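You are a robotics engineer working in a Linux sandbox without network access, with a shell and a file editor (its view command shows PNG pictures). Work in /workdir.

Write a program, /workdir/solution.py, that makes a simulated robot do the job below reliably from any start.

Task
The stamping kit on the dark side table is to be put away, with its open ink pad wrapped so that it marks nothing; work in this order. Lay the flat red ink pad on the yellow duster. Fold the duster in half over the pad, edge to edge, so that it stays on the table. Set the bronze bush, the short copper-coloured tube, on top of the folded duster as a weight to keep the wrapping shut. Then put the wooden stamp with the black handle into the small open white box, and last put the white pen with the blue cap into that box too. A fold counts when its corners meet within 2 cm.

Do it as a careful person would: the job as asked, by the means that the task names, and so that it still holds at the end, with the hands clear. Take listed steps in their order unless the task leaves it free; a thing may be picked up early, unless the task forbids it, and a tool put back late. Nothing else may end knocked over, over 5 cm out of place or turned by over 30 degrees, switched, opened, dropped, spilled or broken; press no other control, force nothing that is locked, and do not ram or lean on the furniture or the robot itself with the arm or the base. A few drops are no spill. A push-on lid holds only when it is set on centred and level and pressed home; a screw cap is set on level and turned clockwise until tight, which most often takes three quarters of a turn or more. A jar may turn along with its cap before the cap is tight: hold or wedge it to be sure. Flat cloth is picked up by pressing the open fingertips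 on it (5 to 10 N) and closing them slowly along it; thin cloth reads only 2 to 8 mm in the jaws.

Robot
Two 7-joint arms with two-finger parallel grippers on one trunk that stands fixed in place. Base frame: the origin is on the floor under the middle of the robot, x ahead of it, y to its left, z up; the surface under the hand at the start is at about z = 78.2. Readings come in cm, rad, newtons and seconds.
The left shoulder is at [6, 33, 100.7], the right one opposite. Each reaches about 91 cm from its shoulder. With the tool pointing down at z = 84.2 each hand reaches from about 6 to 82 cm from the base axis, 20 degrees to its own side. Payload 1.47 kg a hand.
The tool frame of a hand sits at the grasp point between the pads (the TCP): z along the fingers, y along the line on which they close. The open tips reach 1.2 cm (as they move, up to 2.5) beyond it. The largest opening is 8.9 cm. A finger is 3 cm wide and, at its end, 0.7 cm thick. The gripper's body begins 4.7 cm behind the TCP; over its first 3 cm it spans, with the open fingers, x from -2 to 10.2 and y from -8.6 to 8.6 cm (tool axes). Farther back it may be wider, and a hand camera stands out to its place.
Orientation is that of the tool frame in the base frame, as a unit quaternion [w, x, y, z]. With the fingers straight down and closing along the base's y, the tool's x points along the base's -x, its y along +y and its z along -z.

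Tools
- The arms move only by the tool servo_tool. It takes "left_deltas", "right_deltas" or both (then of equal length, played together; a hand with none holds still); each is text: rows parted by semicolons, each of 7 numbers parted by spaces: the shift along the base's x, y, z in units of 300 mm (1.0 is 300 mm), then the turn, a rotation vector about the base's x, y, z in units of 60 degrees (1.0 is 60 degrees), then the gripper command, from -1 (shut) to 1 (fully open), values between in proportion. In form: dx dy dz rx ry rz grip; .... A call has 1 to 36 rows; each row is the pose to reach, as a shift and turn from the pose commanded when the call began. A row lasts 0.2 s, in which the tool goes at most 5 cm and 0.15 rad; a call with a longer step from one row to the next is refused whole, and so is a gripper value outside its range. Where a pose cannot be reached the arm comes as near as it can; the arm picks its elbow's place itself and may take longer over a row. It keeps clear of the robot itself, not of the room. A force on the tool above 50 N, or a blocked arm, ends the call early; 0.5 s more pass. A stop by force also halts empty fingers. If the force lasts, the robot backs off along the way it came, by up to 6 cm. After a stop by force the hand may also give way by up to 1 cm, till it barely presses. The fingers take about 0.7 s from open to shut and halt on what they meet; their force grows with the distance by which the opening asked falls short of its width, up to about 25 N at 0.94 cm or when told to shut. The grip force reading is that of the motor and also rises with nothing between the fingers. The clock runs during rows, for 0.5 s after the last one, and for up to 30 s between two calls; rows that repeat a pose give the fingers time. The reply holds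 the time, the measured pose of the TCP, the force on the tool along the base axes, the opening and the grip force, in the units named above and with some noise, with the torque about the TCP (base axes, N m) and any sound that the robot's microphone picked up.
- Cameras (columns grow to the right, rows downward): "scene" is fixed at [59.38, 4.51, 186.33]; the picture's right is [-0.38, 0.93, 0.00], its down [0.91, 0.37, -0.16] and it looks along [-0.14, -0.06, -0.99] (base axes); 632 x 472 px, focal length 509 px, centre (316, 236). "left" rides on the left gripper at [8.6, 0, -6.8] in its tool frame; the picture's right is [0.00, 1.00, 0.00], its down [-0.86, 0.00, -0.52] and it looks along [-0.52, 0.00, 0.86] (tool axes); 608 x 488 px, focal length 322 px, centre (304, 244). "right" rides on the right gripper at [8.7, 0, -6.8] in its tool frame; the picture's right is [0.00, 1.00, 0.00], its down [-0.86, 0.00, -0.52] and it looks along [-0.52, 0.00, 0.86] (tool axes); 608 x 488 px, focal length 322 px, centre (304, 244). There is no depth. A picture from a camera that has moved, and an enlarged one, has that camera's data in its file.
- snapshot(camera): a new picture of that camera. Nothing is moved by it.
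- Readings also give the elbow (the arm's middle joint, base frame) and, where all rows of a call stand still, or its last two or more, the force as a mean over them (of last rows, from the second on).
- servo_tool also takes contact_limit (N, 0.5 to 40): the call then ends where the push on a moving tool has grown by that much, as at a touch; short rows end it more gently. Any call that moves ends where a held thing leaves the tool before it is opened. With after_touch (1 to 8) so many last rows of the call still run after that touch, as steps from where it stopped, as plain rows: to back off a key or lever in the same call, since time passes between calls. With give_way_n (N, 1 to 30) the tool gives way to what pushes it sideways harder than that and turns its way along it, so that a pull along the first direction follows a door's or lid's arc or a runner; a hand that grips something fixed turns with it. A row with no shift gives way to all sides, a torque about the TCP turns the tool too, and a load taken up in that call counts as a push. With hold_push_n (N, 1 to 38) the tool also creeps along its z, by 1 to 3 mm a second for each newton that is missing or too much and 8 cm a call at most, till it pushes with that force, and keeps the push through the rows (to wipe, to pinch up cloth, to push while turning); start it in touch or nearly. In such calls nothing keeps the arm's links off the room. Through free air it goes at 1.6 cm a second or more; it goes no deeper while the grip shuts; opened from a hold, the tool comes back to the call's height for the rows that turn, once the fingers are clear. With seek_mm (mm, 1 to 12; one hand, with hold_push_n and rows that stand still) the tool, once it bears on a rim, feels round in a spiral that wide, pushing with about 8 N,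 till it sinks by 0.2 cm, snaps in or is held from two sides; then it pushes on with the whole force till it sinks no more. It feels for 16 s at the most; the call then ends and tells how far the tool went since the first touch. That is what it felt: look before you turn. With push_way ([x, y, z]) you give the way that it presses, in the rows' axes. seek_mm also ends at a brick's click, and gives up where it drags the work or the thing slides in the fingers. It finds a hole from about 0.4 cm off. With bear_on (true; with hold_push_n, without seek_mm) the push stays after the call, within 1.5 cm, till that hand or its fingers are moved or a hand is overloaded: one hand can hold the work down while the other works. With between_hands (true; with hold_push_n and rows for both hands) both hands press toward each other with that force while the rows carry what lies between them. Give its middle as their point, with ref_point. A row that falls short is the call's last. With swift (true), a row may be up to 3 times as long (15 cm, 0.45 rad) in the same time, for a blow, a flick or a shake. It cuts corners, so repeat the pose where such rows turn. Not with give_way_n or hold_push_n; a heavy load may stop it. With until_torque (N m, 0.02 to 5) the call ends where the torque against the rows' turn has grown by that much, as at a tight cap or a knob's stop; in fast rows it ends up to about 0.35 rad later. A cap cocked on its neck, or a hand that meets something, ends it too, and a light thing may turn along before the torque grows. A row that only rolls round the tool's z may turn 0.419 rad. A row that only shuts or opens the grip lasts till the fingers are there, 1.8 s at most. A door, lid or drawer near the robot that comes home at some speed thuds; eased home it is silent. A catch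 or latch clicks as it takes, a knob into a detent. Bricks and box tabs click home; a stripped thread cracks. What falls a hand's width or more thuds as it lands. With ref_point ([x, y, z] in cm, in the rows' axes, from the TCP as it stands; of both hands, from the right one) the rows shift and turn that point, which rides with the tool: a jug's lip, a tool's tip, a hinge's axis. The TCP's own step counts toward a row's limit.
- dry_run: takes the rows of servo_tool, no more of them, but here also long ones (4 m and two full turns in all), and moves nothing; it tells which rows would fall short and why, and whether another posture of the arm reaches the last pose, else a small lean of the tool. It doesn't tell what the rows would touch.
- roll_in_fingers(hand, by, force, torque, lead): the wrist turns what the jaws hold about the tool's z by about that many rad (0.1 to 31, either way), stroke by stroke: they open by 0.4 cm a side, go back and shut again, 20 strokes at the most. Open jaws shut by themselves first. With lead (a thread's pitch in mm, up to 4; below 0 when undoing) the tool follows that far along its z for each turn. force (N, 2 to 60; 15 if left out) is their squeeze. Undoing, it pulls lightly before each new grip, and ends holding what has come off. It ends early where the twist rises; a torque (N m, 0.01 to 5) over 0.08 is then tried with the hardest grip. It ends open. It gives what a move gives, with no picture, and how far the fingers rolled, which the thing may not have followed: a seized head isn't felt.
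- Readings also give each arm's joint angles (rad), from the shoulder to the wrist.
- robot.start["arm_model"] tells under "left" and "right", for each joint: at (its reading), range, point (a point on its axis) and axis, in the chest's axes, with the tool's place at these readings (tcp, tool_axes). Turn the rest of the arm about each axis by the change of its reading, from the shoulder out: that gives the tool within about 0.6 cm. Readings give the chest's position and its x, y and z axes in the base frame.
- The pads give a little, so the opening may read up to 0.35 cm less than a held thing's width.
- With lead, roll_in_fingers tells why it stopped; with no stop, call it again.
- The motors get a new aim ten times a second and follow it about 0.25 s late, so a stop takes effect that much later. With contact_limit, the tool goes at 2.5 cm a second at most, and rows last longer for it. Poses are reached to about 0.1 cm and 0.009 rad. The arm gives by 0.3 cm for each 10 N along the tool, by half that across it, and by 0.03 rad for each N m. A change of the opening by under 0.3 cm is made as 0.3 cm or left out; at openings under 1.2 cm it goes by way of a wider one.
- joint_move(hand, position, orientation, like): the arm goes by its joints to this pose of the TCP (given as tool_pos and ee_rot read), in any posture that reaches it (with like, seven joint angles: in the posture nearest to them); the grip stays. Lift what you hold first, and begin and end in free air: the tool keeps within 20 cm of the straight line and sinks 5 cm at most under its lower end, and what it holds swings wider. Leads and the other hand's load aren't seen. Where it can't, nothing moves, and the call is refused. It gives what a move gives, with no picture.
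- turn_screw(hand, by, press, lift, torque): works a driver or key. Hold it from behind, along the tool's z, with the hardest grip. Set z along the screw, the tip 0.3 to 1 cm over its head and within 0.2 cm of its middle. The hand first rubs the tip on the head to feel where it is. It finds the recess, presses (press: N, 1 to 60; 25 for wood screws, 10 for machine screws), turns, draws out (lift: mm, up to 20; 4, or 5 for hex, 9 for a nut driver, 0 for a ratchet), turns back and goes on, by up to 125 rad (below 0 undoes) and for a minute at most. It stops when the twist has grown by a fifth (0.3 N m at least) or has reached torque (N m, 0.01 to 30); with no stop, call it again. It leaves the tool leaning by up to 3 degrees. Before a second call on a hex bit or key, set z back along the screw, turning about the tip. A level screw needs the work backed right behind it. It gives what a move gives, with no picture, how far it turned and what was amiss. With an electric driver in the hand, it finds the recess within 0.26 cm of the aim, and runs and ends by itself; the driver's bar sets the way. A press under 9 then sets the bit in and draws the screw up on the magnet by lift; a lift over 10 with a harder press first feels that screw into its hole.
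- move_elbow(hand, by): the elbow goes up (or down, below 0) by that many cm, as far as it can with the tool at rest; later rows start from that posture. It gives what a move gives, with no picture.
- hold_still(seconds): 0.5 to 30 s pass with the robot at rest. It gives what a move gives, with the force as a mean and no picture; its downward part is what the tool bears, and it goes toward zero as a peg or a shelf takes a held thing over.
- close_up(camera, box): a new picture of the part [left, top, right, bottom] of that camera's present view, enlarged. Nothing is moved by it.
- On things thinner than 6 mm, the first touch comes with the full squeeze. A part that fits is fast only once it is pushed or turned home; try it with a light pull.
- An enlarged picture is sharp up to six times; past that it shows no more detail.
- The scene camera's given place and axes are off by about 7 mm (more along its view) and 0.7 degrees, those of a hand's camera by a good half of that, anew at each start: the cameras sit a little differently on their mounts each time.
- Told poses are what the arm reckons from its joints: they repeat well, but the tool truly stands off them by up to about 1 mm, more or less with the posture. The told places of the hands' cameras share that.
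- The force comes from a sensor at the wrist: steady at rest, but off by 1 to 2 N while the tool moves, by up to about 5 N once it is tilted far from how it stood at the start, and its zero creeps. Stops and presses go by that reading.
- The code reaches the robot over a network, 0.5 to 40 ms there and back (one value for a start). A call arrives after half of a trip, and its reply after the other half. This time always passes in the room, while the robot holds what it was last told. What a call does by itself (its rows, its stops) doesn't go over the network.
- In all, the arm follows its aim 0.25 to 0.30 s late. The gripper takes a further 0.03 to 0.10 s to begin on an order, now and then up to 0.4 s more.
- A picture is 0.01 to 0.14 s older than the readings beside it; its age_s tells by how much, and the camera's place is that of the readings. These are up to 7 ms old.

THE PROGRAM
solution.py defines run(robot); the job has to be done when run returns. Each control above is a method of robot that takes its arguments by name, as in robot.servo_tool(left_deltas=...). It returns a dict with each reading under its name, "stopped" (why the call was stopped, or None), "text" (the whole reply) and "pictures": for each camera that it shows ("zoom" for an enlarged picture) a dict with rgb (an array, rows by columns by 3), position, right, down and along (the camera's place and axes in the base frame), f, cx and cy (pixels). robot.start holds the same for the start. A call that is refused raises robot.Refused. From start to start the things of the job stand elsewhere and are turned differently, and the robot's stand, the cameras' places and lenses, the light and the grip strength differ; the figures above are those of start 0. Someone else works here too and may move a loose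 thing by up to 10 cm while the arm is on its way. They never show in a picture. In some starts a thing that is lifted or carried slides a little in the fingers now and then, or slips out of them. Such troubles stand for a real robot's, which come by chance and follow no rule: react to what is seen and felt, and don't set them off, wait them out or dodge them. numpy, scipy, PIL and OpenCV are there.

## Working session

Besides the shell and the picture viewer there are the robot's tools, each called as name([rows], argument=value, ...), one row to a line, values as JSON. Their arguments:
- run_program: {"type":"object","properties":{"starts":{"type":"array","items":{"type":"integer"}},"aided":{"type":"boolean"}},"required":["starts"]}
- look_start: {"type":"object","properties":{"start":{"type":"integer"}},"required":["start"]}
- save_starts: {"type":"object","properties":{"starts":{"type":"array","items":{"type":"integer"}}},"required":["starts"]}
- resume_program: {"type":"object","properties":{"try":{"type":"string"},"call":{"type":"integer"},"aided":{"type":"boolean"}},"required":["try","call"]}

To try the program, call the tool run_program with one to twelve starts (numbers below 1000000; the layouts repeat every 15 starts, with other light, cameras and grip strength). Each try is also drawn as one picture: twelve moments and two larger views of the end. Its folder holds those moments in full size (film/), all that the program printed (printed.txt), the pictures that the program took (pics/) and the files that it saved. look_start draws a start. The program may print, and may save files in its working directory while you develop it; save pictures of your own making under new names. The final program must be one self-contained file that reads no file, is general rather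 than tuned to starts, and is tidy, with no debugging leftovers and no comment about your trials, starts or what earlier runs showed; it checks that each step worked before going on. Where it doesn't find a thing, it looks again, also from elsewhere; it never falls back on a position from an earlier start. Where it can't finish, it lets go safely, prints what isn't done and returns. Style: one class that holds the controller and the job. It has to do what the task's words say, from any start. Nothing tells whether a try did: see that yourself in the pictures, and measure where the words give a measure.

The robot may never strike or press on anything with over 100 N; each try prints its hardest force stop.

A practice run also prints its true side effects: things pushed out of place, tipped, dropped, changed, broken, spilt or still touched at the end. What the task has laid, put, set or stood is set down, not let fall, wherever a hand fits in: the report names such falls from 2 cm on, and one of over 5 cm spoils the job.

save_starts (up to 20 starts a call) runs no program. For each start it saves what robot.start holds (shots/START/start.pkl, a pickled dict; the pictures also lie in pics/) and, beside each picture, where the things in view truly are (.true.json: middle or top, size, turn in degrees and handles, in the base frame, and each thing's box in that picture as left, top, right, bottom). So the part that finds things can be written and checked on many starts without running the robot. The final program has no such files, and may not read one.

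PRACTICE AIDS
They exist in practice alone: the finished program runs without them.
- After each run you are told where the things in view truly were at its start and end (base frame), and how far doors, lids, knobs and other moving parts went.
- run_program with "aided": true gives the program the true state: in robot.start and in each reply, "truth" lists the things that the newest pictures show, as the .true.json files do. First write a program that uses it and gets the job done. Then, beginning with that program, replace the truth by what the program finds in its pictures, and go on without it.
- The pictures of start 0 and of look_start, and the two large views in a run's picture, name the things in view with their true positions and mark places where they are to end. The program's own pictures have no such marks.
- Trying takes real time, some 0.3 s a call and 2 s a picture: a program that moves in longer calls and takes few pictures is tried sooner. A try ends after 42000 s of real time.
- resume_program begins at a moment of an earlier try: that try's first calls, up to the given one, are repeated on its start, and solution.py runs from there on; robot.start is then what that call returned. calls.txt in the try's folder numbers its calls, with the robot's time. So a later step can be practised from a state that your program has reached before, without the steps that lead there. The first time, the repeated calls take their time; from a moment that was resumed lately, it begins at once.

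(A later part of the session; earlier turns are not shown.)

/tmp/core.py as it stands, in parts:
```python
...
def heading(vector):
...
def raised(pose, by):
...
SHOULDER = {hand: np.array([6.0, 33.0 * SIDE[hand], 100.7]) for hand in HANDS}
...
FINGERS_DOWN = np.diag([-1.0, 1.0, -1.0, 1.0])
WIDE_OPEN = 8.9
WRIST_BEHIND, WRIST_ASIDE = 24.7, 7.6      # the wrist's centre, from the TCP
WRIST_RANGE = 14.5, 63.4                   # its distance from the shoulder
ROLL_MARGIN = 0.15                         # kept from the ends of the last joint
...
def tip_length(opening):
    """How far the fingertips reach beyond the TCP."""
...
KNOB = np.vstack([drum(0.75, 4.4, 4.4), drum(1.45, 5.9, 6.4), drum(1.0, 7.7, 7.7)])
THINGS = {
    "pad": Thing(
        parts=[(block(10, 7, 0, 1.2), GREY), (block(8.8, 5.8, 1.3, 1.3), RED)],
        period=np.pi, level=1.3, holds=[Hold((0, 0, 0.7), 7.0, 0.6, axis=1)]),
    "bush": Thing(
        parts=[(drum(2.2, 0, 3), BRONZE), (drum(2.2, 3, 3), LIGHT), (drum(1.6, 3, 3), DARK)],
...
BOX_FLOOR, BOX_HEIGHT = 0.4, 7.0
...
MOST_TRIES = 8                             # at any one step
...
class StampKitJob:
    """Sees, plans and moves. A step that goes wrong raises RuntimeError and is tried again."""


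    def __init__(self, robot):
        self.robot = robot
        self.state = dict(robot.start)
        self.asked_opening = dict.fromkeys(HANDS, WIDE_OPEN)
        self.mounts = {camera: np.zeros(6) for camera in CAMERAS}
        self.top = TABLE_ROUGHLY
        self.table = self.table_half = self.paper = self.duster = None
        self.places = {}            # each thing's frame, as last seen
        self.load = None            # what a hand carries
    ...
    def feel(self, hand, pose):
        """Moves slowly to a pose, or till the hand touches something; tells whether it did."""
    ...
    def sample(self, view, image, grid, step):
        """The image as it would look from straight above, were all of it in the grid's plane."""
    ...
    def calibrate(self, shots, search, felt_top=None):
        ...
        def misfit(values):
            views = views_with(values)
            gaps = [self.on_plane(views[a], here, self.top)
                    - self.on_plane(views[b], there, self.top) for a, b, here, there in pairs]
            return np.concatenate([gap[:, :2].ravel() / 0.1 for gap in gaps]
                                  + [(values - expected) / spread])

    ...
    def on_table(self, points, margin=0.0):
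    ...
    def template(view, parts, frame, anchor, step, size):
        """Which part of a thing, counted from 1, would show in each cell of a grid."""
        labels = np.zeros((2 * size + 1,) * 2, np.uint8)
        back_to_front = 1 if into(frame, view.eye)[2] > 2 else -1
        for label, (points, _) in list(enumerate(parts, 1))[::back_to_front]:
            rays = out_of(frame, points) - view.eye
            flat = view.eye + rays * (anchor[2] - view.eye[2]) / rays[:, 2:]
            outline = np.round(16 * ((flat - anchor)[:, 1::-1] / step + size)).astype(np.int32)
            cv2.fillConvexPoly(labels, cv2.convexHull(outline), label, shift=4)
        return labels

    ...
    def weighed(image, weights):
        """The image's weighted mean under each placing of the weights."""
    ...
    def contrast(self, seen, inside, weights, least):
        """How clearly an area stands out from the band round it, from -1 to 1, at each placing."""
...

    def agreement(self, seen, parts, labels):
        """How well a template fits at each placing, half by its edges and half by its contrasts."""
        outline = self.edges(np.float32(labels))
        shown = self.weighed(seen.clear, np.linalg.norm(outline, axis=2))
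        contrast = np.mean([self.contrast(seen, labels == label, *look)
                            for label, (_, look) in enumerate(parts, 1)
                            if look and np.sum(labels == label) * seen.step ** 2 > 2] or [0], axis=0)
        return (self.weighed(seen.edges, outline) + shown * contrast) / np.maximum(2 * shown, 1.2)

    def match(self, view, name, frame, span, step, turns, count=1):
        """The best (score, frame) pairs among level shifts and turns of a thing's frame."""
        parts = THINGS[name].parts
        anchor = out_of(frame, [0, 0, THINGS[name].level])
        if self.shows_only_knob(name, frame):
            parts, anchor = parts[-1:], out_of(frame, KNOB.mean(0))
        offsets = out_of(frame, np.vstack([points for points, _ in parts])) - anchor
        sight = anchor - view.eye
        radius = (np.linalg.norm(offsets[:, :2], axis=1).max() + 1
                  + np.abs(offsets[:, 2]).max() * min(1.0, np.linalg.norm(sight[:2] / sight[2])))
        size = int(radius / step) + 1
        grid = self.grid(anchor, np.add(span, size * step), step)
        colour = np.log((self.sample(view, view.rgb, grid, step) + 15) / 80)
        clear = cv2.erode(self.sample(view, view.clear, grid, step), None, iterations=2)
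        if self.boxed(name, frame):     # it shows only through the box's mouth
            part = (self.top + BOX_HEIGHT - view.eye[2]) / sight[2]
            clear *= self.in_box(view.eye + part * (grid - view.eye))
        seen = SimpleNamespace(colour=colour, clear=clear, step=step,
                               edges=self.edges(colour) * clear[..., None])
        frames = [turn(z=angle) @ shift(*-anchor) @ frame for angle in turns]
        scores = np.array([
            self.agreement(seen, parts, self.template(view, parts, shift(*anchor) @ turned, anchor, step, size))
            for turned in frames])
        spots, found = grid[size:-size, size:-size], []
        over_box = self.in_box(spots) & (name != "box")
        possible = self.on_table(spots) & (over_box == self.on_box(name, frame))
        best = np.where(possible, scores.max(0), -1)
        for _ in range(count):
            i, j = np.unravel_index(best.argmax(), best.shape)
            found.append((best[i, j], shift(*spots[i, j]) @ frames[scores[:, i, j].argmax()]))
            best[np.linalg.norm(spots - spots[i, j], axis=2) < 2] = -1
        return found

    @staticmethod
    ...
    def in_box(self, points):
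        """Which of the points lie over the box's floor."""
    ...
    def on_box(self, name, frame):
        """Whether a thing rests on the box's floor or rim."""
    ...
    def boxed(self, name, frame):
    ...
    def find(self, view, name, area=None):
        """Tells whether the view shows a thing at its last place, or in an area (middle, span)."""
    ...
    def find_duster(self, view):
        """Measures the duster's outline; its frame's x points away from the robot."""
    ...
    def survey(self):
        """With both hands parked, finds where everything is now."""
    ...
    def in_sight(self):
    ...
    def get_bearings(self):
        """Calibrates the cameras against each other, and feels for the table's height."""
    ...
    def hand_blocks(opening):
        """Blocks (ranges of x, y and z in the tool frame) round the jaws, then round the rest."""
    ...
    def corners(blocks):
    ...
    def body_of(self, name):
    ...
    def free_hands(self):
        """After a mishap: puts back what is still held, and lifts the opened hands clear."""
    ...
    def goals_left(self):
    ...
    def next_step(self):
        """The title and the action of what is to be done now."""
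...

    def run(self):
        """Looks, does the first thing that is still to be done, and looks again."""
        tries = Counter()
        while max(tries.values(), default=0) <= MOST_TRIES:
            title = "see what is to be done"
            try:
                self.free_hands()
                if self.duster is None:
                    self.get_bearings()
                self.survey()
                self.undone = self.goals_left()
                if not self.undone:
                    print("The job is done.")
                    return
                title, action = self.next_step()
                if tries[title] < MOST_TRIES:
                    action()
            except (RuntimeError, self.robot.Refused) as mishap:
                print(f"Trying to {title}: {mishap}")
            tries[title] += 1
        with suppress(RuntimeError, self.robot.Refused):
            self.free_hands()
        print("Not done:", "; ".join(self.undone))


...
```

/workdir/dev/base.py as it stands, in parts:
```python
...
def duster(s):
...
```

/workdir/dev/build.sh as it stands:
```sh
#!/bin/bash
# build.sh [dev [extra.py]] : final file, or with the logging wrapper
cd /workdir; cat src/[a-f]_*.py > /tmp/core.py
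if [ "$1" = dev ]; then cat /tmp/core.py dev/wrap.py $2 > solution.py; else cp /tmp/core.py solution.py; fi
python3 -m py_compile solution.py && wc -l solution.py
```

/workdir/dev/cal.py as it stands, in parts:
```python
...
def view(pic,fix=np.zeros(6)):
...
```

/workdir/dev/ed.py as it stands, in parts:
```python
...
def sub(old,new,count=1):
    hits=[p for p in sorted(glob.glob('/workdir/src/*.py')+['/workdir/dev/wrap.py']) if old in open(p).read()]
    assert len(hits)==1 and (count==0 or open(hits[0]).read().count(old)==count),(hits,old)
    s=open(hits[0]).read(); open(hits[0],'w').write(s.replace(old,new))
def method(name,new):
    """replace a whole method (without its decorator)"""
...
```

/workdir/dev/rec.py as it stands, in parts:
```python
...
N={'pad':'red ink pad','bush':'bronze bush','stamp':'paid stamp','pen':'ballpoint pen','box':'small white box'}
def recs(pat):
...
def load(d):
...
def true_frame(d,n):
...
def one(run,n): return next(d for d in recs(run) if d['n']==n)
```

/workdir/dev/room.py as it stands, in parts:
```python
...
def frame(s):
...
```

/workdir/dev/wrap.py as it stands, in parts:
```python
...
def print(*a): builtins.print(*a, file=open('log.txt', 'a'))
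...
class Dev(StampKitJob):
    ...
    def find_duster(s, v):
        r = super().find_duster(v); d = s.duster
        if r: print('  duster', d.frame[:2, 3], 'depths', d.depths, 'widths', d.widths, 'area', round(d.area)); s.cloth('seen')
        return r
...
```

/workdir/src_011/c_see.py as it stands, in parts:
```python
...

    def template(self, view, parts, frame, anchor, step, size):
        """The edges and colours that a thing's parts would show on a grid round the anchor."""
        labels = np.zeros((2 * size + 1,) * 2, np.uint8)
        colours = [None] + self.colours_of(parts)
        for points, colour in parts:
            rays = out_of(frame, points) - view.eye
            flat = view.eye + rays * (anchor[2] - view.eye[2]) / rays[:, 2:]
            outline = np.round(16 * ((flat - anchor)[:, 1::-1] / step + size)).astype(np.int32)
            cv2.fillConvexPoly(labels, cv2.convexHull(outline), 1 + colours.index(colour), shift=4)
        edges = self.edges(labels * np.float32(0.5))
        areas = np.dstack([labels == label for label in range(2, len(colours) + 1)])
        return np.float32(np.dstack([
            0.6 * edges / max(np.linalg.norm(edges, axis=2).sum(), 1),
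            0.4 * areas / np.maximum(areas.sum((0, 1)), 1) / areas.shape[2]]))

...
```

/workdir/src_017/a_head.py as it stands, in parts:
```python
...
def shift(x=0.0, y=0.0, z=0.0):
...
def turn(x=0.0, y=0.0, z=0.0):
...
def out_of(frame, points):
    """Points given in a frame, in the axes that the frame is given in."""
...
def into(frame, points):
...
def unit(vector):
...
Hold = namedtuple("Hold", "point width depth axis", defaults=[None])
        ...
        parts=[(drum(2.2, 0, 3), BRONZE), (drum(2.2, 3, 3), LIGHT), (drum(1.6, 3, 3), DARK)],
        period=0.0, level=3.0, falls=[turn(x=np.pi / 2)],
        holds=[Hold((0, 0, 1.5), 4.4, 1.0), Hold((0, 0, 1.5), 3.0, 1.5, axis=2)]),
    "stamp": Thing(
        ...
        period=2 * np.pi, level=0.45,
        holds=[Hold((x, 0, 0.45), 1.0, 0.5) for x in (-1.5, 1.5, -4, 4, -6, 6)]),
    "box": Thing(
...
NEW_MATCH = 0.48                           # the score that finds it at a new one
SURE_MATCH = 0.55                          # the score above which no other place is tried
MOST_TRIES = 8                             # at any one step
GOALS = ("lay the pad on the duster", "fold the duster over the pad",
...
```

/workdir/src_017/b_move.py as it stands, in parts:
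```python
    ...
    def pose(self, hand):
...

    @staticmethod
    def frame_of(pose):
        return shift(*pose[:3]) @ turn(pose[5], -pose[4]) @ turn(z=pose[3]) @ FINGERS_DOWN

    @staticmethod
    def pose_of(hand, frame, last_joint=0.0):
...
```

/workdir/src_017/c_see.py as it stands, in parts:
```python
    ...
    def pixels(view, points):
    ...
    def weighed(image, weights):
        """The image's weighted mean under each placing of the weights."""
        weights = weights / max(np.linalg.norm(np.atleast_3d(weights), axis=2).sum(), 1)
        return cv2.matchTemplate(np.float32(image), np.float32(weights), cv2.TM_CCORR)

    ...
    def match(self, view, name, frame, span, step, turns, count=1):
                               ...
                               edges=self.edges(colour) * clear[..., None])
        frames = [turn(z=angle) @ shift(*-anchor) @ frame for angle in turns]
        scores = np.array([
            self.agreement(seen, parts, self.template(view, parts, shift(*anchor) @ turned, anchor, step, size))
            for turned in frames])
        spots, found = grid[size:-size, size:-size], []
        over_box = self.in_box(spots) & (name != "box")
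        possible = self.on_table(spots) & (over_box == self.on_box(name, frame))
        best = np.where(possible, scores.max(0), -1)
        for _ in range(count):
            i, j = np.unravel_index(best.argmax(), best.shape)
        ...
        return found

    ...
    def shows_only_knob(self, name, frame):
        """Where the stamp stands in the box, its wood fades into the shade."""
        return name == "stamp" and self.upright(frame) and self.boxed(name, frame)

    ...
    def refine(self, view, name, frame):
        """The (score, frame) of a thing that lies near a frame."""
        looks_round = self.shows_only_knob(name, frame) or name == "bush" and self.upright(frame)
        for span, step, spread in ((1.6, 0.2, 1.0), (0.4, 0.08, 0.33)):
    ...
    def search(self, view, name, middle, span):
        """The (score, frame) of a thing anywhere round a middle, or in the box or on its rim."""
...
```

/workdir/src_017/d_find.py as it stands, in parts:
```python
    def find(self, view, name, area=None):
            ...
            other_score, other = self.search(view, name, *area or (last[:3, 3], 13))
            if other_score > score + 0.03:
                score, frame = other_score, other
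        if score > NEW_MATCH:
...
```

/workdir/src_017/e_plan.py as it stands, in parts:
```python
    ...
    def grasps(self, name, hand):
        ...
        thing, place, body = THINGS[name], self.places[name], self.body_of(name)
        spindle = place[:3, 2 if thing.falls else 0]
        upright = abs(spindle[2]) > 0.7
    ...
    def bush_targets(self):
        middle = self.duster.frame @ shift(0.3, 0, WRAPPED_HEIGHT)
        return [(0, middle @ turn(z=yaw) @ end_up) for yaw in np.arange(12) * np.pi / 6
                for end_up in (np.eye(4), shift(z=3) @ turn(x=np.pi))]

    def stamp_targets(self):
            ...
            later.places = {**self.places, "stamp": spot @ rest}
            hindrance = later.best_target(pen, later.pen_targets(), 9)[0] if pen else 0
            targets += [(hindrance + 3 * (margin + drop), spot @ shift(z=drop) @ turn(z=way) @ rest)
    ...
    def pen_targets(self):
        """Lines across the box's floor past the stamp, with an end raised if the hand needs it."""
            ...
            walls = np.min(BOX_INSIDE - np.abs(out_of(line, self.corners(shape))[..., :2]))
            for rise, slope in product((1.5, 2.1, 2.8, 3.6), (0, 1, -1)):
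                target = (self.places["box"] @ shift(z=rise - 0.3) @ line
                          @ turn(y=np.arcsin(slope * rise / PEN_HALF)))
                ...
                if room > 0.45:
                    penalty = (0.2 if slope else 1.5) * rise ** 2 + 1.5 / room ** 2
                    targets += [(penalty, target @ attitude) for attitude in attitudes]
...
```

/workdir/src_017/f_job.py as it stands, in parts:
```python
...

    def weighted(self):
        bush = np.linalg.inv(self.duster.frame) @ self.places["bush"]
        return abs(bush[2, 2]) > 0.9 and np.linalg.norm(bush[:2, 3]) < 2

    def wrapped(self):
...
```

View /tmp/m.png

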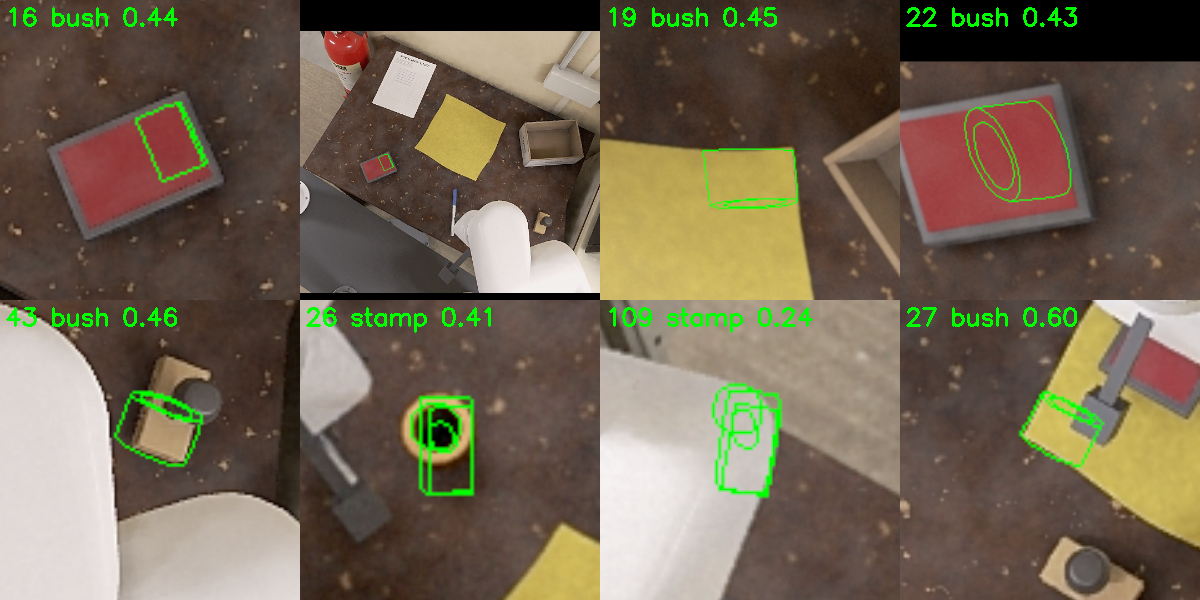

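```bash
cd /workdir; cat > /tmp/e.py <<'E'
import sys; sys.path.insert(0,'/workdir/dev')
from ed import *
sub('''        period=0.0, level=3.0, falls=[turn(x=np.pi / 2)],
        holds=[Hold((0, 0, 1.5), 4.4, 1.0), Hold((0, 0, 1.5), 3.0, 1.5, axis=2)]),''','''        period=0.0, level=3.0, holds=[Hold((0, 0, 1.5), 4.4, 1.0)]),''')
sub('''self.shows_only_knob(name, frame) or name == "bush" and self.upright(frame)''','''name == "bush" or self.shows_only_knob(name, frame)''')
sub('''    @staticmethod
    def upright(frame):
        return abs(frame[2, 2]) > 0.7

''','')
sub('self.upright(frame) and self.boxed','frame[2, 2] > 0.7 and self.boxed')
sub("spindle = place[:3, 2 if thing.falls else 0]",'spindle = place[:3, 0 if name == "pen" else 2]')
sub('''        return [(0, middle @ turn(z=yaw) @ end_up) for yaw in np.arange(12) * np.pi / 6
                for end_up in (np.eye(4), shift(z=3) @ turn(x=np.pi))]''','''        return [(0, middle @ turn(z=yaw)) for yaw in np.arange(12) * np.pi / 6]''')
method('weighted','''
    def weighted(self):
        return np.linalg.norm((self.places["bush"] - self.duster.frame)[:2, 3]) < 2
''')
sub("            if other_score > score + 0.03:\n","            if other_score > max(score + 0.03, SURE_MATCH if self.load else NEW_MATCH):\n")
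sub("for x in (-1.5, 1.5, -4, 4, -6, 6)","for x in (-1.5, 1.5, -3, 3, -4.5, 4.5, -6, 6)")
sub("product((1.5, 2.1, 2.8, 3.6), (0, 1, -1))","product((1.3, 1.8, 2.6, 3.4), (0, 1, -1))")
sub("shift(z=rise - 0.3)","shift(z=rise - 0.1)")
sub("penalty = (0.2 if slope else 1.5) * rise ** 2 + 1.5 / room ** 2","penalty = rise + 8 * (rise > 2) + (not slope) + 1.5 / room ** 2")
sub("later.pen_targets(), 9)","later.pen_targets(), 11)")
sub("MOST_TRIES = 8 ","MOST_TRIES = 10")
E
python3 /tmp/e.py; dev/build.sh dev
(timeout 550 python3 -u dev/tplan.py 0 1 2 3 4 5 6 7 22 > /tmp/p1.txt &  timeout 550 python3 -u dev/tplan.py 8 9 10 11 12 13 14 25 17 > /tmp/p2.txt; wait); cat /tmp/p1.txt /tmp/p2.txt | sed -E 's/ \[.*\| stamp/ stamp/'
```

```text
1380 solution.py
0 stamp:r c9.4 l0.00 [ 5.3 -1.8  0.4] 0.6s+3s | pen:r c4.3 l0.03 rise1.2 [-6.05 -2.61  3.34] clr0.87 0.6s+0s
1 stamp:r c9.4 l0.00 [-5.3  1.8  0.4] 0.4s+4s | pen:r c4.4 l0.03 rise1.2 [-6.2  -4.09  0.74] clr0.87 0.6s+0s
2 stamp:r c15.2 l0.00 [ 3.8 -3.3  0.4] 0.7s+7s | pen:r c6.7 l0.04 rise1.7 [-6.13 -2.65  0.74] clr0.31 9.5s+0s
3 stamp:r c9.4 l0.00 [5.3 1.8 0.4] 0.5s+5s | pen:r c5.2 l0.00 rise1.2 [-6.23  2.7   2.05] clr0.79 1.2s+0s
4 stamp:r c15.2 l0.00 [3.8 3.3 0.4] 0.5s+9s | pen:r c7.6 l0.30 rise1.7 [ 6.13 -3.35  0.74] clr0.31 6.6s+0s
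5 stamp:r c9.9 l0.00 [-3.8  3.3  0.4] 0.4s+5s | pen:r c3.9 l0.03 rise1.2 [-6.2  -4.09  0.74] clr1.01 2.3s+0s
6 stamp:r c10.5 l0.00 [-5.3 -1.8  0.4] 0.5s+4s | pen:r c5.2 l0.03 rise1.2 [-6.2   4.09  0.74] clr0.87 1.2s+0s
7 stamp:r c9.5 l0.00 [3.8 3.3 0.4] 0.2s+4s | pen:r c5.4 l0.18 rise1.7 [ 6.13 -4.05  0.74] clr0.83 2.9s+0s
22 stamp:r c9.0 l0.00 [ 5.3 -1.8  0.4] 0.3s+3s | pen:r c4.6 l0.03 rise1.2 [6.2  4.09 0.74] clr0.87 0.5s+0s
8 stamp:r c12.3 l0.00 [5.3 1.8 0.4] 0.5s+8s | pen:r c6.6 l0.18 rise1.7 [ 6.13 -4.05  0.74] clr0.85 2.6s+0s
9 stamp:r c9.4 l0.00 [-5.3 -1.8  0.4] 0.4s+4s | pen:r c5.2 l0.00 rise1.2 [-6.23  4.1   2.05] clr0.79 0.8s+0s
10 stamp:r c16.8 l0.15 [5.3 1.8 0.4] 0.5s+7s | pen:r c10.2 l0.30 rise1.7 [ 5.93 -3.94  4.34] clr0.21 2.7s+0s
11 stamp:r c12.2 l0.00 [5.3 1.8 0.4] 0.5s+6s | pen:r c5.8 l0.00 rise1.2 [-6.23  2.7   2.05] clr0.79 1.2s+0s
12 stamp:r c11.7 l0.00 [3.8 3.3 0.4] 0.4s+6s | pen:r c5.6 l0.00 rise1.7 [-6.23  2.7   2.55] clr0.71 3.1s+0s
13 stamp:r c11.8 l0.00 [ 5.3 -1.8  0.4] 0.6s+7s | pen:r c6.3 l0.18 rise1.7 [-5.93 -2.54  4.34] clr0.85 2.3s+0s
14 stamp:r c9.8 l0.00 [5.3 1.8 0.4] 0.5s+5s | pen:r c5.3 l0.00 rise1.2 [-6.23  2.7   2.05] clr0.79 1.0s+0s
25 stamp:r c16.8 l0.15 [5.3 1.8 0.4] 0.5s+7s | pen:r c10.2 l0.30 rise1.7 [-6.13  2.65  0.74] clr0.21 2.6s+0s
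17 stamp:r c15.2 l0.00 [ 3.8 -3.3  0.4] 0.7s+7s | pen:r c6.7 l0.04 rise1.7 [-6.13 -2.65  0.74] clr0.31 9.2s+0s
```

```bash
cd /workdir; time timeout 570 python3 -u dev/tpos.py pad,bush,stamp,pen,box 4 | sed 's/ 0\./ ./g'
```

```text
('box', False, .0) 19 true [0.38 .51 .63 .73] err .18 false .11 .23 .21 t 2.5
('box', True, .0) 20 true [0.52 .57 .65 .71] err .23 false .30 .31 .28 .34 .31 t 2.0
('bush', False, .0) 39 true [0.73 .75 .79 .84] err .23 false .14 .11 .14 .16 .00 .13 .22 .25 .10 t .2
('bush', False, 1.6) 1 true [0.77 .77 .77 .77] err .11 false .20 t .2
('bush', True, .0) 18 true [0.72 .76 .79 .85] err .24 false .14 .18 .20 .23 .06 t .1
('bush', True, 1.6) 17 true [0.62 .63 .66 .69] err .11 false .24 .18 .08 .31 .23 .12 t .1
('pad', False, .0) 39 true [0.68 .7  .77 .8 ] err .23 false -0.02 .07 .00 -0.03 -0.02 -0.00 .23 .00 .07 t 1.5
('pad', False, .1) 2 true [0.69 .7  .74 .79] err .11 false t .0
('pad', True, .0) 22 true [0.69 .71 .73 .76] err .18 false .00 .17 -0.01 .09 .00 .04 t 1.4
('pad', True, .1) 19 true [0.72 .74 .77 .82] err .11 false .00 .00 .09 .00 -0.00 t 1.4
('pen', False, .0) 59 true [0.81 .84 .88 .91] err .18 false .00 .27 .20 .22 .35 .30 .08 .21 .33 .12 .27 .06 .08 .26 .18 .32 .20 .11 .25 .07 t 4.4
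('pen', True, .0) 25 true [0.8  .82 .85 .88] err .18 false .37 .25 t 4.3
('pen', True, .4) 16 true [0.64 .64 .7  .74] err .29 false .33 .25 .33 .33 .27 .26 t 4.3
('stamp', False, .0) 43 true [0.48 .53 .59 .72] err .33 false .33T .26T .28T .34! .18T! .36T! .25T! t 6.9
('stamp', False, .4) 16 true [0.45 .53 .62 .76] err .77 false .44T! .35T .43 .45 t 6.7
('stamp', True, .0) 20 true [0.29 .6  .66 .77] err 1.37 false .47 .34 .46 .39 .42 .35 .51 t 6.0
('stamp', True, .4) 16 true [0.51 .52 .62 .75] err .25 false .35 .35T .33 t 5.9
real	5m35.986s
user	11m3.855s
sys	0m1.006s
```

View /tmp/m.png

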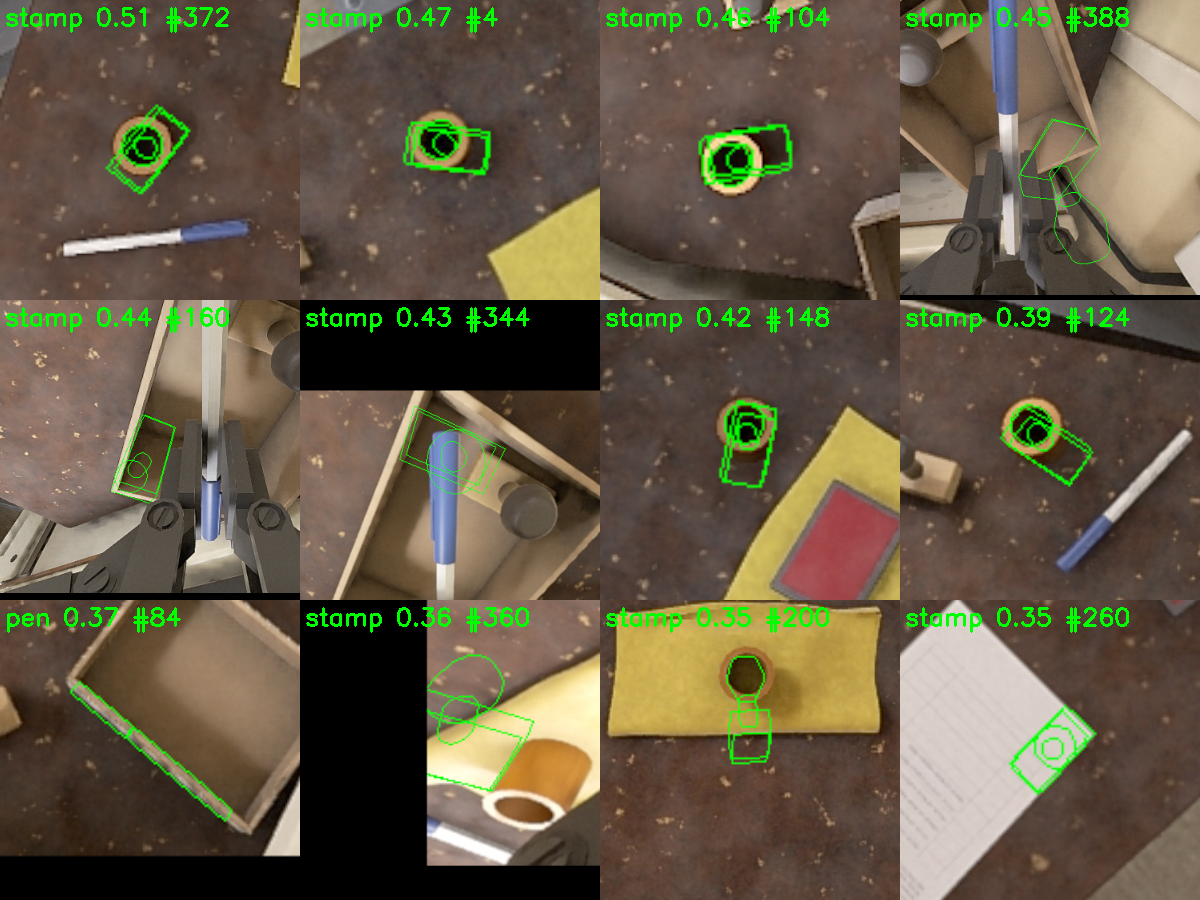

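```bash
cd /workdir; cat > /tmp/e.py <<'E'
import sys; sys.path.insert(0,'/workdir/dev')
from ed import *
sub('''        best = np.where(possible''','''        if name == "stamp":             # the bush's hole would pass for its knob
            possible &= np.linalg.norm(spots - self.places["bush"][:3, 3], axis=2) > 4
        best = np.where(possible''')
E
python3 /tmp/e.py; dev/build.sh dev; cat > dev/tlook.py <<'E'
# do the lookout views find each thing?
from rec import *
for d in recs(sys.argv[1]):
    if d['cam']=='scene' or not d['job']['duster'] or abs(d['job']['state'][d['cam']+'_tool_pos'][2]-d['job']['top']-17)>.3 or d['n']>int(sys.argv[2]): continue
    J,v=load(d); J.places.setdefault('bush',true_frame(d,'bush')); P=J.pose(d['cam']); out=[]
    spots=[out_of(J.table,[x,y,0]) for y in (0,-24,24) for x in (-12,12)]+[F[:3,3] for F in J.places.values()]
    spot=min(spots,key=lambda s:np.linalg.norm(s[:2]-P[:2]-4*unit(P[4:])))
    for n in N:
        c=np.array(d['truth'][N[n]]['centre']); px=J.pixels(v,c)
        if np.abs(c-spot)[:2].max()<18: sc,F=J.search(v,n,spot,18); out.append(f'{n} {(c-spot)[:2].round()} px{px.round()} {sc:.2f} e{np.linalg.norm(F[:2,3]-c[:2]):.1f}')
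    print(d['n'],into(J.table,spot)[:2].round(),' | '.join(out))
E
python3 dev/tlook.py 017_start112 60
```

```text
1382 solution.py
19 [ 15. -27.] box [ 0. -0.] px[323. 204.] 0.70 e0.1
22 [-12.  -0.] pad [-5. 17.] px[98. 81.] 0.76 e0.1 | pen [ -4. -10.] px[339. 315.] 0.91 e0.1
25 [12.  0.] 
29 [-12. -24.] bush [-3.  5.] px[238. 275.] 0.76 e0.1 | stamp [  4. -10.] px[440. 226.] 0.65 e0.1 | pen [-7. 14.] px[130. 293.] 0.87 e0.1
54 [-15. -19.] bush [ 0. -0.] px[300. 272.] 0.79 e0.1 | stamp [  7. -15.] px[513. 260.] 0.60 e0.1 | pen [-4.  9.] px[183. 270.] 0.89 e0.1
```

```bash
cd /workdir; awk 'length>100{print FNR": "$0}' /tmp/core.py; python3 - <<'E'
import re,ast,collections
s=open('/tmp/core.py').read(); W=collections.Counter(re.findall(r'[A-Za-z_]\w*',s)); t=ast.parse(s)
names=[n.name for n in ast.walk(t) if isinstance(n,ast.FunctionDef)]+[n.id for n in ast.walk(t) if isinstance(n,ast.Name) and isinstance(n.ctx,ast.Store)]+[a.asname or a.name for n in ast.walk(t) if isinstance(n,(ast.Import,ast.ImportFrom)) for a in n.names]
print([n for n in set(names) if W[n]<2]); print([l for l in s.split('\n') if 'area' in l])
E
```

```text
535:                             if look and np.sum(labels == label) * seen.step ** 2 > 2] or [0], axis=0)
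559:             self.agreement(seen, parts, self.template(view, parts, shift(*anchor) @ turned, anchor, step, size))
746:         if self.feel(hand, raised(pose, tips + 1.2)) or not self.feel(hand, raised(pose, tips - 1.5)):
808:         failures = sum(np.linalg.norm((pose - bad) * [1, 1, 0, 8, 8, 8]) < 1 for bad in self.shunned)
826:         if min(walls, things) < 0.15 or out_of(frame, self.corners(blocks))[..., 2].min() < self.top:
840:                 closing, turns = (place[:3, 1], 12) if upright else (np.cross([0, 0, 1], spindle), 2)
844:                 leans = [turn(y=angle) for angle in (0, -0.15, 0.15, -0.3, 0.3, -0.5, 0.5, -0.8, 0.8)]
1087:         return [name for name in self.in_sight() if name != self.load.name and self.find(view, name)]
['__init__']
['        """How clearly an area stands out from the band round it, from -1 to 1, at each placing."""', '        shown, sums, squares = np.array([[self.weighed(seen.clear * image ** power, area)', '                                          for area in (inside, band)] for power in range(3)])', '        areas = [(middle, span, 0)]', '            areas += [(self.places["box"][:3, 3], 13, height) for height in (BOX_FLOOR, BOX_HEIGHT)]', '        for (middle, span, height), attitude in product(areas, (np.eye(4), *thing.falls)):', '    def find(self, view, name, area=None):', '        """Tells whether the view shows a thing at its last place, or in an area (middle, span)."""', '            other_score, other = self.search(view, name, *area or (last[:3, 3], 13))', '            corners=corners, points=points[::11], area=len(points) * step ** 2,']
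```

```bash
cd /workdir; cat > /tmp/e.py <<'E'
import sys; sys.path.insert(0,'/workdir/dev')
from ed import *
method('agreement','''
    def agreement(self, seen, parts, labels):
        """How well a template fits at each placing, half by its edges and half by its contrasts."""
        outline = self.edges(np.float32(labels))
        shown = self.weighed(seen.clear, np.linalg.norm(outline, axis=2))
        contrasts = [self.contrast(seen, labels == label, *look)
                     for label, (_, look) in enumerate(parts, 1)
                     if look and np.sum(labels == label) * seen.step ** 2 > 2]
        fit = self.weighed(seen.edges, outline) + shown * np.mean(contrasts or [0], axis=0)
        return fit / np.maximum(2 * shown, 1.2)

    def features(self, view, grid, step, inside_box):
        """The colours and edges that a view shows on a grid, and which cells are in clear sight."""
        colour = np.log((self.sample(view, view.rgb, grid, step) + 15) / 80)
        clear = cv2.erode(self.sample(view, view.clear, grid, step), None, iterations=2)
        if inside_box:
            clear *= self.in_box(self.seen_at(view, grid, self.top + BOX_HEIGHT))
        return SimpleNamespace(colour=colour, clear=clear, step=step,
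                               edges=self.edges(colour) * clear[..., None])
''')
method('match','''
    def match(self, view, name, frame, span, step, turns, count=1):
        """The best (score, frame) pairs among level shifts and turns of a thing's frame."""
        parts, anchor = THINGS[name].parts, out_of(frame, [0, 0, THINGS[name].level])
        if self.shows_only_knob(name, frame):
            parts, anchor = parts[-1:], out_of(frame, KNOB.mean(0))
        offsets = out_of(frame, np.vstack([points for points, _ in parts])) - anchor
        sight = anchor - view.eye
        radius = (np.linalg.norm(offsets[:, :2], axis=1).max() + 1
                  + np.abs(offsets[:, 2]).max() * min(1.0, np.linalg.norm(sight[:2] / sight[2])))
        size = int(radius / step) + 1
        grid = self.grid(anchor, np.add(span, size * step), step)
        seen = self.features(view, grid, step, self.boxed(name, frame))
        frames = [turn(z=angle) @ shift(*-anchor) @ frame for angle in turns]
        templates = (self.template(view, parts, shift(*anchor) @ turned, anchor, step, size)
                     for turned in frames)
        scores = np.array([self.agreement(seen, parts, labels) for labels in templates])
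        spots, found = grid[size:-size, size:-size], []
        best = np.where(self.could_lie_at(name, frame, spots), scores.max(0), -1)
        for _ in range(count):
            i, j = np.unravel_index(best.argmax(), best.shape)
            found.append((best[i, j], shift(*spots[i, j]) @ frames[scores[:, i, j].argmax()]))
            best[np.linalg.norm(spots - spots[i, j], axis=2) < 2] = -1
        return found

    def could_lie_at(self, name, frame, spots):
        """To which spots a thing could be shifted from a frame, and still rest on the same."""
        over_box = self.in_box(spots) & (name != "box")
        possible = self.on_table(spots) & (over_box == self.on_box(name, frame))
        if name == "stamp":     # the bush's hole would pass for its knob
            possible &= np.linalg.norm(spots - self.places["bush"][:3, 3], axis=2) > 4
        return possible
''')
sub('''    @staticmethod
    def on_plane(view, pixels, height):
        rays = np.c_[(pixels - view.centre) / view.focal, np.ones(len(pixels))] @ view.axes.T
        return view.eye + rays * (height - view.eye[2]) / rays[:, 2:]
''','''    @staticmethod
    def seen_at(view, points, height):
        """Where the lines of sight to points cross a height."""
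        rays = points - view.eye
        return view.eye + rays * (height - view.eye[2]) / rays[..., 2:]

    def on_top(self, view, pixels):
        """The points of the table's top that pixels show."""
        rays = np.c_[(pixels - view.centre) / view.focal, np.ones(len(pixels))] @ view.axes.T
        return self.seen_at(view, view.eye + rays, self.top)
''')
sub('''            gaps = [self.on_plane(views[a], here, self.top)
                    - self.on_plane(views[b], there, self.top) for a, b, here, there in pairs]''','''            gaps = [self.on_top(views[a], here) - self.on_top(views[b], there)
                    for a, b, here, there in pairs]''')
sub('''    @staticmethod
    def template(view, parts''','''    def template(self, view, parts''')
sub('''            rays = out_of(frame, points) - view.eye
            flat = view.eye + rays * (anchor[2] - view.eye[2]) / rays[:, 2:]
''','''            flat = self.seen_at(view, out_of(frame, points), anchor[2])
''')
sub('''        if self.feel(hand, raised(pose, tips + 1.2)) or not self.feel(hand, raised(pose, tips - 1.5)):
''','''        too_soon = self.feel(hand, raised(pose, tips + 1.2))
        if too_soon or not self.feel(hand, raised(pose, tips - 1.5)):
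''')
sub('''        failures = sum(np.linalg.norm((pose - bad) * [1, 1, 0, 8, 8, 8]) < 1 for bad in self.shunned)
''','''        failures = sum(np.linalg.norm((pose - failed) * [1, 1, 0, 8, 8, 8]) < 1
                       for failed in self.shunned)
''')
sub('''        if min(walls, things) < 0.15 or out_of(frame, self.corners(blocks))[..., 2].min() < self.top:
''','''        lowest = out_of(frame, self.corners(blocks))[..., 2].min()
        if min(walls, things) < 0.15 or lowest < self.top:
''')
method('grasps','''
    def approaches(self, name, hold, hand):
        """The hand's attitudes, as turns from fingers down, in which its jaws close on a hold."""
        place = self.places[name]
        spindle = place[:3, 0 if name == "pen" else 2]
        upright = abs(spindle[2]) > 0.7
        if hold.axis is not None:
            closing, count = place[:3, hold.axis], 2 * (abs(place[2, hold.axis]) < 0.5)
        elif upright:
            closing, count = place[:3, 1], 12
        else:
            closing, count = np.cross([0, 0, 1], spindle), 2
        out = heading(place[:3, 3] - SHOULDER[hand])
        for yaw in heading(closing) + np.pi / 2 + np.linspace(0, 2 * np.pi, count, endpoint=False):
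            for lean in (0, -0.15, 0.15, -0.3, 0.3, -0.5, 0.5, -0.8, 0.8):
                yield turn(z=yaw) @ turn(y=lean)
            if upright and name == "stamp":     # a knob can be taken from any side
                for lean in (0.15, 0.3):
                    yield turn(lean * np.sin(out), -lean * np.cos(out)) @ turn(z=yaw)

    def grasps(self, name, hand):
        """The (penalty, hold, tool frame) of each way to grip a thing where it lies."""
        heights = self.body_of(name)[:, 2]
        for hold in THINGS[name].holds:
            point = out_of(self.places[name], hold.point)
            if heights.max() > point[2] + JAW_DEPTH:
                continue
            for attitude in self.approaches(name, hold, hand):
                frame = (shift(*point) @ attitude @ FINGERS_DOWN
                         @ shift(z=hold.depth - tip_length(hold.width)))
                tips = out_of(frame, self.corners(self.hand_blocks(hold.width))[0])
                lift = max(0, heights.min() + 0.17 - tips[:, 2].min())
                penalty = 0.4 * abs(hold.point[0]) + 14 * (1 - attitude[2, 2])
                yield penalty, hold, shift(z=lift) @ frame
''')
sub("WIDE_OPEN = 8.9\n","WIDE_OPEN = 8.9\nJAW_DEPTH = 5.0                            # how far a thing may stand up above where it is held\n")
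sub('''        return [name for name in self.in_sight() if name != self.load.name and self.find(view, name)]''','''        return [name for name in self.in_sight()
                if name != self.load.name and self.find(view, name)]''')
sub(" area=len(points) * step ** 2,\n","\n")
sub(", 'area', round(d.area))",")")
sub('''tried again."""


    def __init__''','''tried again."""

    def __init__''')
method('run','''
    def run(self):
        """Looks, does the first thing that is still to be done, and looks again."""
        tries = Counter()
        while self.undone and max(tries.values(), default=0) < MOST_TRIES:
            title = "see what is to be done"
            try:
                self.free_hands()
                if self.duster is None:
                    self.get_bearings()
                self.survey()
                self.undone = self.goals_left()
                if self.undone:
                    title, action = self.next_step()
                    action()
            except (RuntimeError, self.robot.Refused) as mishap:
                print(f"Trying to {title}: {mishap}")
            tries[title] += 1
        with suppress(RuntimeError, self.robot.Refused):
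            self.free_hands()
        print("Not done: " + "; ".join(self.undone) if self.undone else "The job is done.")
''')
E
python3 /tmp/e.py; dev/build.sh dev;  awk 'length>100{print FNR": "$0}' /tmp/core.py; python3 dev/tlook.py 017_start112 30; python3 -u dev/tplan.py 0; cat > dev/a.py <<'E'
from rec import *
for n in (19,22,25):
    J,v=load(one('017_start112',n)); a=J.duster.corners; print(n,J.find_duster(v),np.abs(J.duster.corners-a).max())
E
python3 dev/a.py
```

```text
1406 solution.py
19 [ 15. -27.] box [ 0. -0.] px[323. 204.] 0.70 e0.1
22 [-12.  -0.] pad [-5. 17.] px[98. 81.] 0.76 e0.1 | pen [ -4. -10.] px[339. 315.] 0.91 e0.1
25 [12.  0.] 
29 [-12. -24.] bush [-3.  5.] px[238. 275.] 0.76 e0.1 | stamp [  4. -10.] px[440. 226.] 0.65 e0.1 | pen [-7. 14.] px[130. 293.] 0.87 e0.1
0 [0. 0.] [] 0.0s | stamp:r c9.4 l0.00 [ 5.3 -1.8  0.4] 0.5s+3s | pen:r c4.3 l0.03 rise1.2 [-6.05 -2.61  3.34] clr0.87 0.6s+0s
19 False 0.0
22 False 0.0
25 False 0.0Traceback (most recent call last):
  File "/tmp/e.py", line 132, in <module>
    sub('''tried again."""
    ~~~^^^^^^^^^^^^^^^^^^^
    
    
    ...<2 lines>...
    
    
        def __init__''')
        ^^^^^^^^^^^^^^^^
  File "/workdir/dev/ed.py", line 4, in sub
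    assert len(hits)==1 and (count==0 or open(hits[0]).read().count(old)==count),(hits,old)
           ^^^^^^^^^^^^^^^^^^^^^^^^^^^^^^^^^^^^^^^^^^^^^^^^^^^^^^^^^^^^^^^^^^^^^
AssertionError: ([], 'tried again."""\n\n\n    def __init__')
```

save_starts(starts=[122,137,152,167,127,142,157,172,130,145,160,175,132,147,133,148,124,139,131,146])

```text
shots/122: start.pkl, pics/000_scene.true.json, pics/000_right.true.json, pics/000_left.true.json
shots/137: start.pkl, pics/000_scene.true.json, pics/000_right.true.json, pics/000_left.true.json
shots/152: start.pkl, pics/000_scene.true.json, pics/000_right.true.json, pics/000_left.true.json
shots/167: start.pkl, pics/000_scene.true.json, pics/000_right.true.json, pics/000_left.true.json
shots/127: start.pkl, pics/000_scene.true.json, pics/000_right.true.json, pics/000_left.true.json
shots/142: start.pkl, pics/000_scene.true.json, pics/000_right.true.json, pics/000_left.true.json
shots/157: start.pkl, pics/000_scene.true.json, pics/000_right.true.json, pics/000_left.true.json
shots/172: start.pkl, pics/000_scene.true.json, pics/000_right.true.json, pics/000_left.true.json
shots/130: start.pkl, pics/000_scene.true.json, pics/000_right.true.json, pics/000_left.true.json
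shots/145: start.pkl, pics/000_scene.true.json, pics/000_right.true.json, pics/000_left.true.json
shots/160: start.pkl, pics/000_scene.true.json, pics/000_right.true.json, pics/000_left.true.json
shots/175: start.pkl, pics/000_scene.true.json, pics/000_right.true.json, pics/000_left.true.json
shots/132: start.pkl, pics/000_scene.true.json, pics/000_right.true.json, pics/000_left.true.json
shots/147: start.pkl, pics/000_scene.true.json, pics/000_right.true.json, pics/000_left.true.json
shots/133: start.pkl, pics/000_scene.true.json, pics/000_right.true.json, pics/000_left.true.json
shots/148: start.pkl, pics/000_scene.true.json, pics/000_right.true.json, pics/000_left.true.json
shots/124: start.pkl, pics/000_scene.true.json, pics/000_right.true.json, pics/000_left.true.json
shots/139: start.pkl, pics/000_scene.true.json, pics/000_right.true.json, pics/000_left.true.json
shots/131: start.pkl, pics/000_scene.true.json, pics/000_right.true.json, pics/000_left.true.json
shots/146: start.pkl, pics/000_scene.true.json, pics/000_right.true.json, pics/000_left.true.json
```

```bash
cd /workdir; ls; wc -l src/*.py; tail -50 /tmp/e.py; cat dev/build.sh
```

```text
__pycache__
dev
pics
runs
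shots
solution.py
src
src_011
src_012
src_013
src_015
src_017
start0
  184 src/a_head.py
  139 src/b_move.py
  324 src/c_see.py
  115 src/d_find.py
  302 src/e_plan.py
  275 src/f_job.py
 1339 total
                    yield turn(lean * np.sin(out), -lean * np.cos(out)) @ turn(z=yaw)

    def grasps(self, name, hand):
        """The (penalty, hold, tool frame) of each way to grip a thing where it lies."""
        heights = self.body_of(name)[:, 2]
        for hold in THINGS[name].holds:
            point = out_of(self.places[name], hold.point)
            if heights.max() > point[2] + JAW_DEPTH:
                continue
            for attitude in self.approaches(name, hold, hand):
                frame = (shift(*point) @ attitude @ FINGERS_DOWN
                         @ shift(z=hold.depth - tip_length(hold.width)))
                tips = out_of(frame, self.corners(self.hand_blocks(hold.width))[0])
                lift = max(0, heights.min() + 0.17 - tips[:, 2].min())
                penalty = 0.4 * abs(hold.point[0]) + 14 * (1 - attitude[2, 2])
                yield penalty, hold, shift(z=lift) @ frame
''')
sub("WIDE_OPEN = 8.9\n","WIDE_OPEN = 8.9\nJAW_DEPTH = 5.0                            # how far a thing may stand up above where it is held\n")
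sub('''        return [name for name in self.in_sight() if name != self.load.name and self.find(view, name)]''','''        return [name for name in self.in_sight()
                if name != self.load.name and self.find(view, name)]''')
sub(" area=len(points) * step ** 2,\n","\n")
sub(", 'area', round(d.area))",")")
sub('''tried again."""


    def __init__''','''tried again."""

    def __init__''')
method('run','''
    def run(self):
        """Looks, does the first thing that is still to be done, and looks again."""
        tries = Counter()
        while self.undone and max(tries.values(), default=0) < MOST_TRIES:
            title = "see what is to be done"
            try:
                self.free_hands()
                if self.duster is None:
                    self.get_bearings()
                self.survey()
                self.undone = self.goals_left()
                if self.undone:
                    title, action = self.next_step()
                    action()
            except (RuntimeError, self.robot.Refused) as mishap:
                print(f"Trying to {title}: {mishap}")
            tries[title] += 1
        with suppress(RuntimeError, self.robot.Refused):
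            self.free_hands()
        print("Not done: " + "; ".join(self.undone) if self.undone else "The job is done.")
''')
#!/bin/bash
# build.sh [dev [extra.py]] : final file, or with the logging wrapper
cd /workdir; cat src/[a-f]_*.py > /tmp/core.py
if [ "$1" = dev ]; then cat /tmp/core.py dev/wrap.py $2 > solution.py; else cp /tmp/core.py solution.py; fi
python3 -m py_compile solution.py && wc -l solution.py
```

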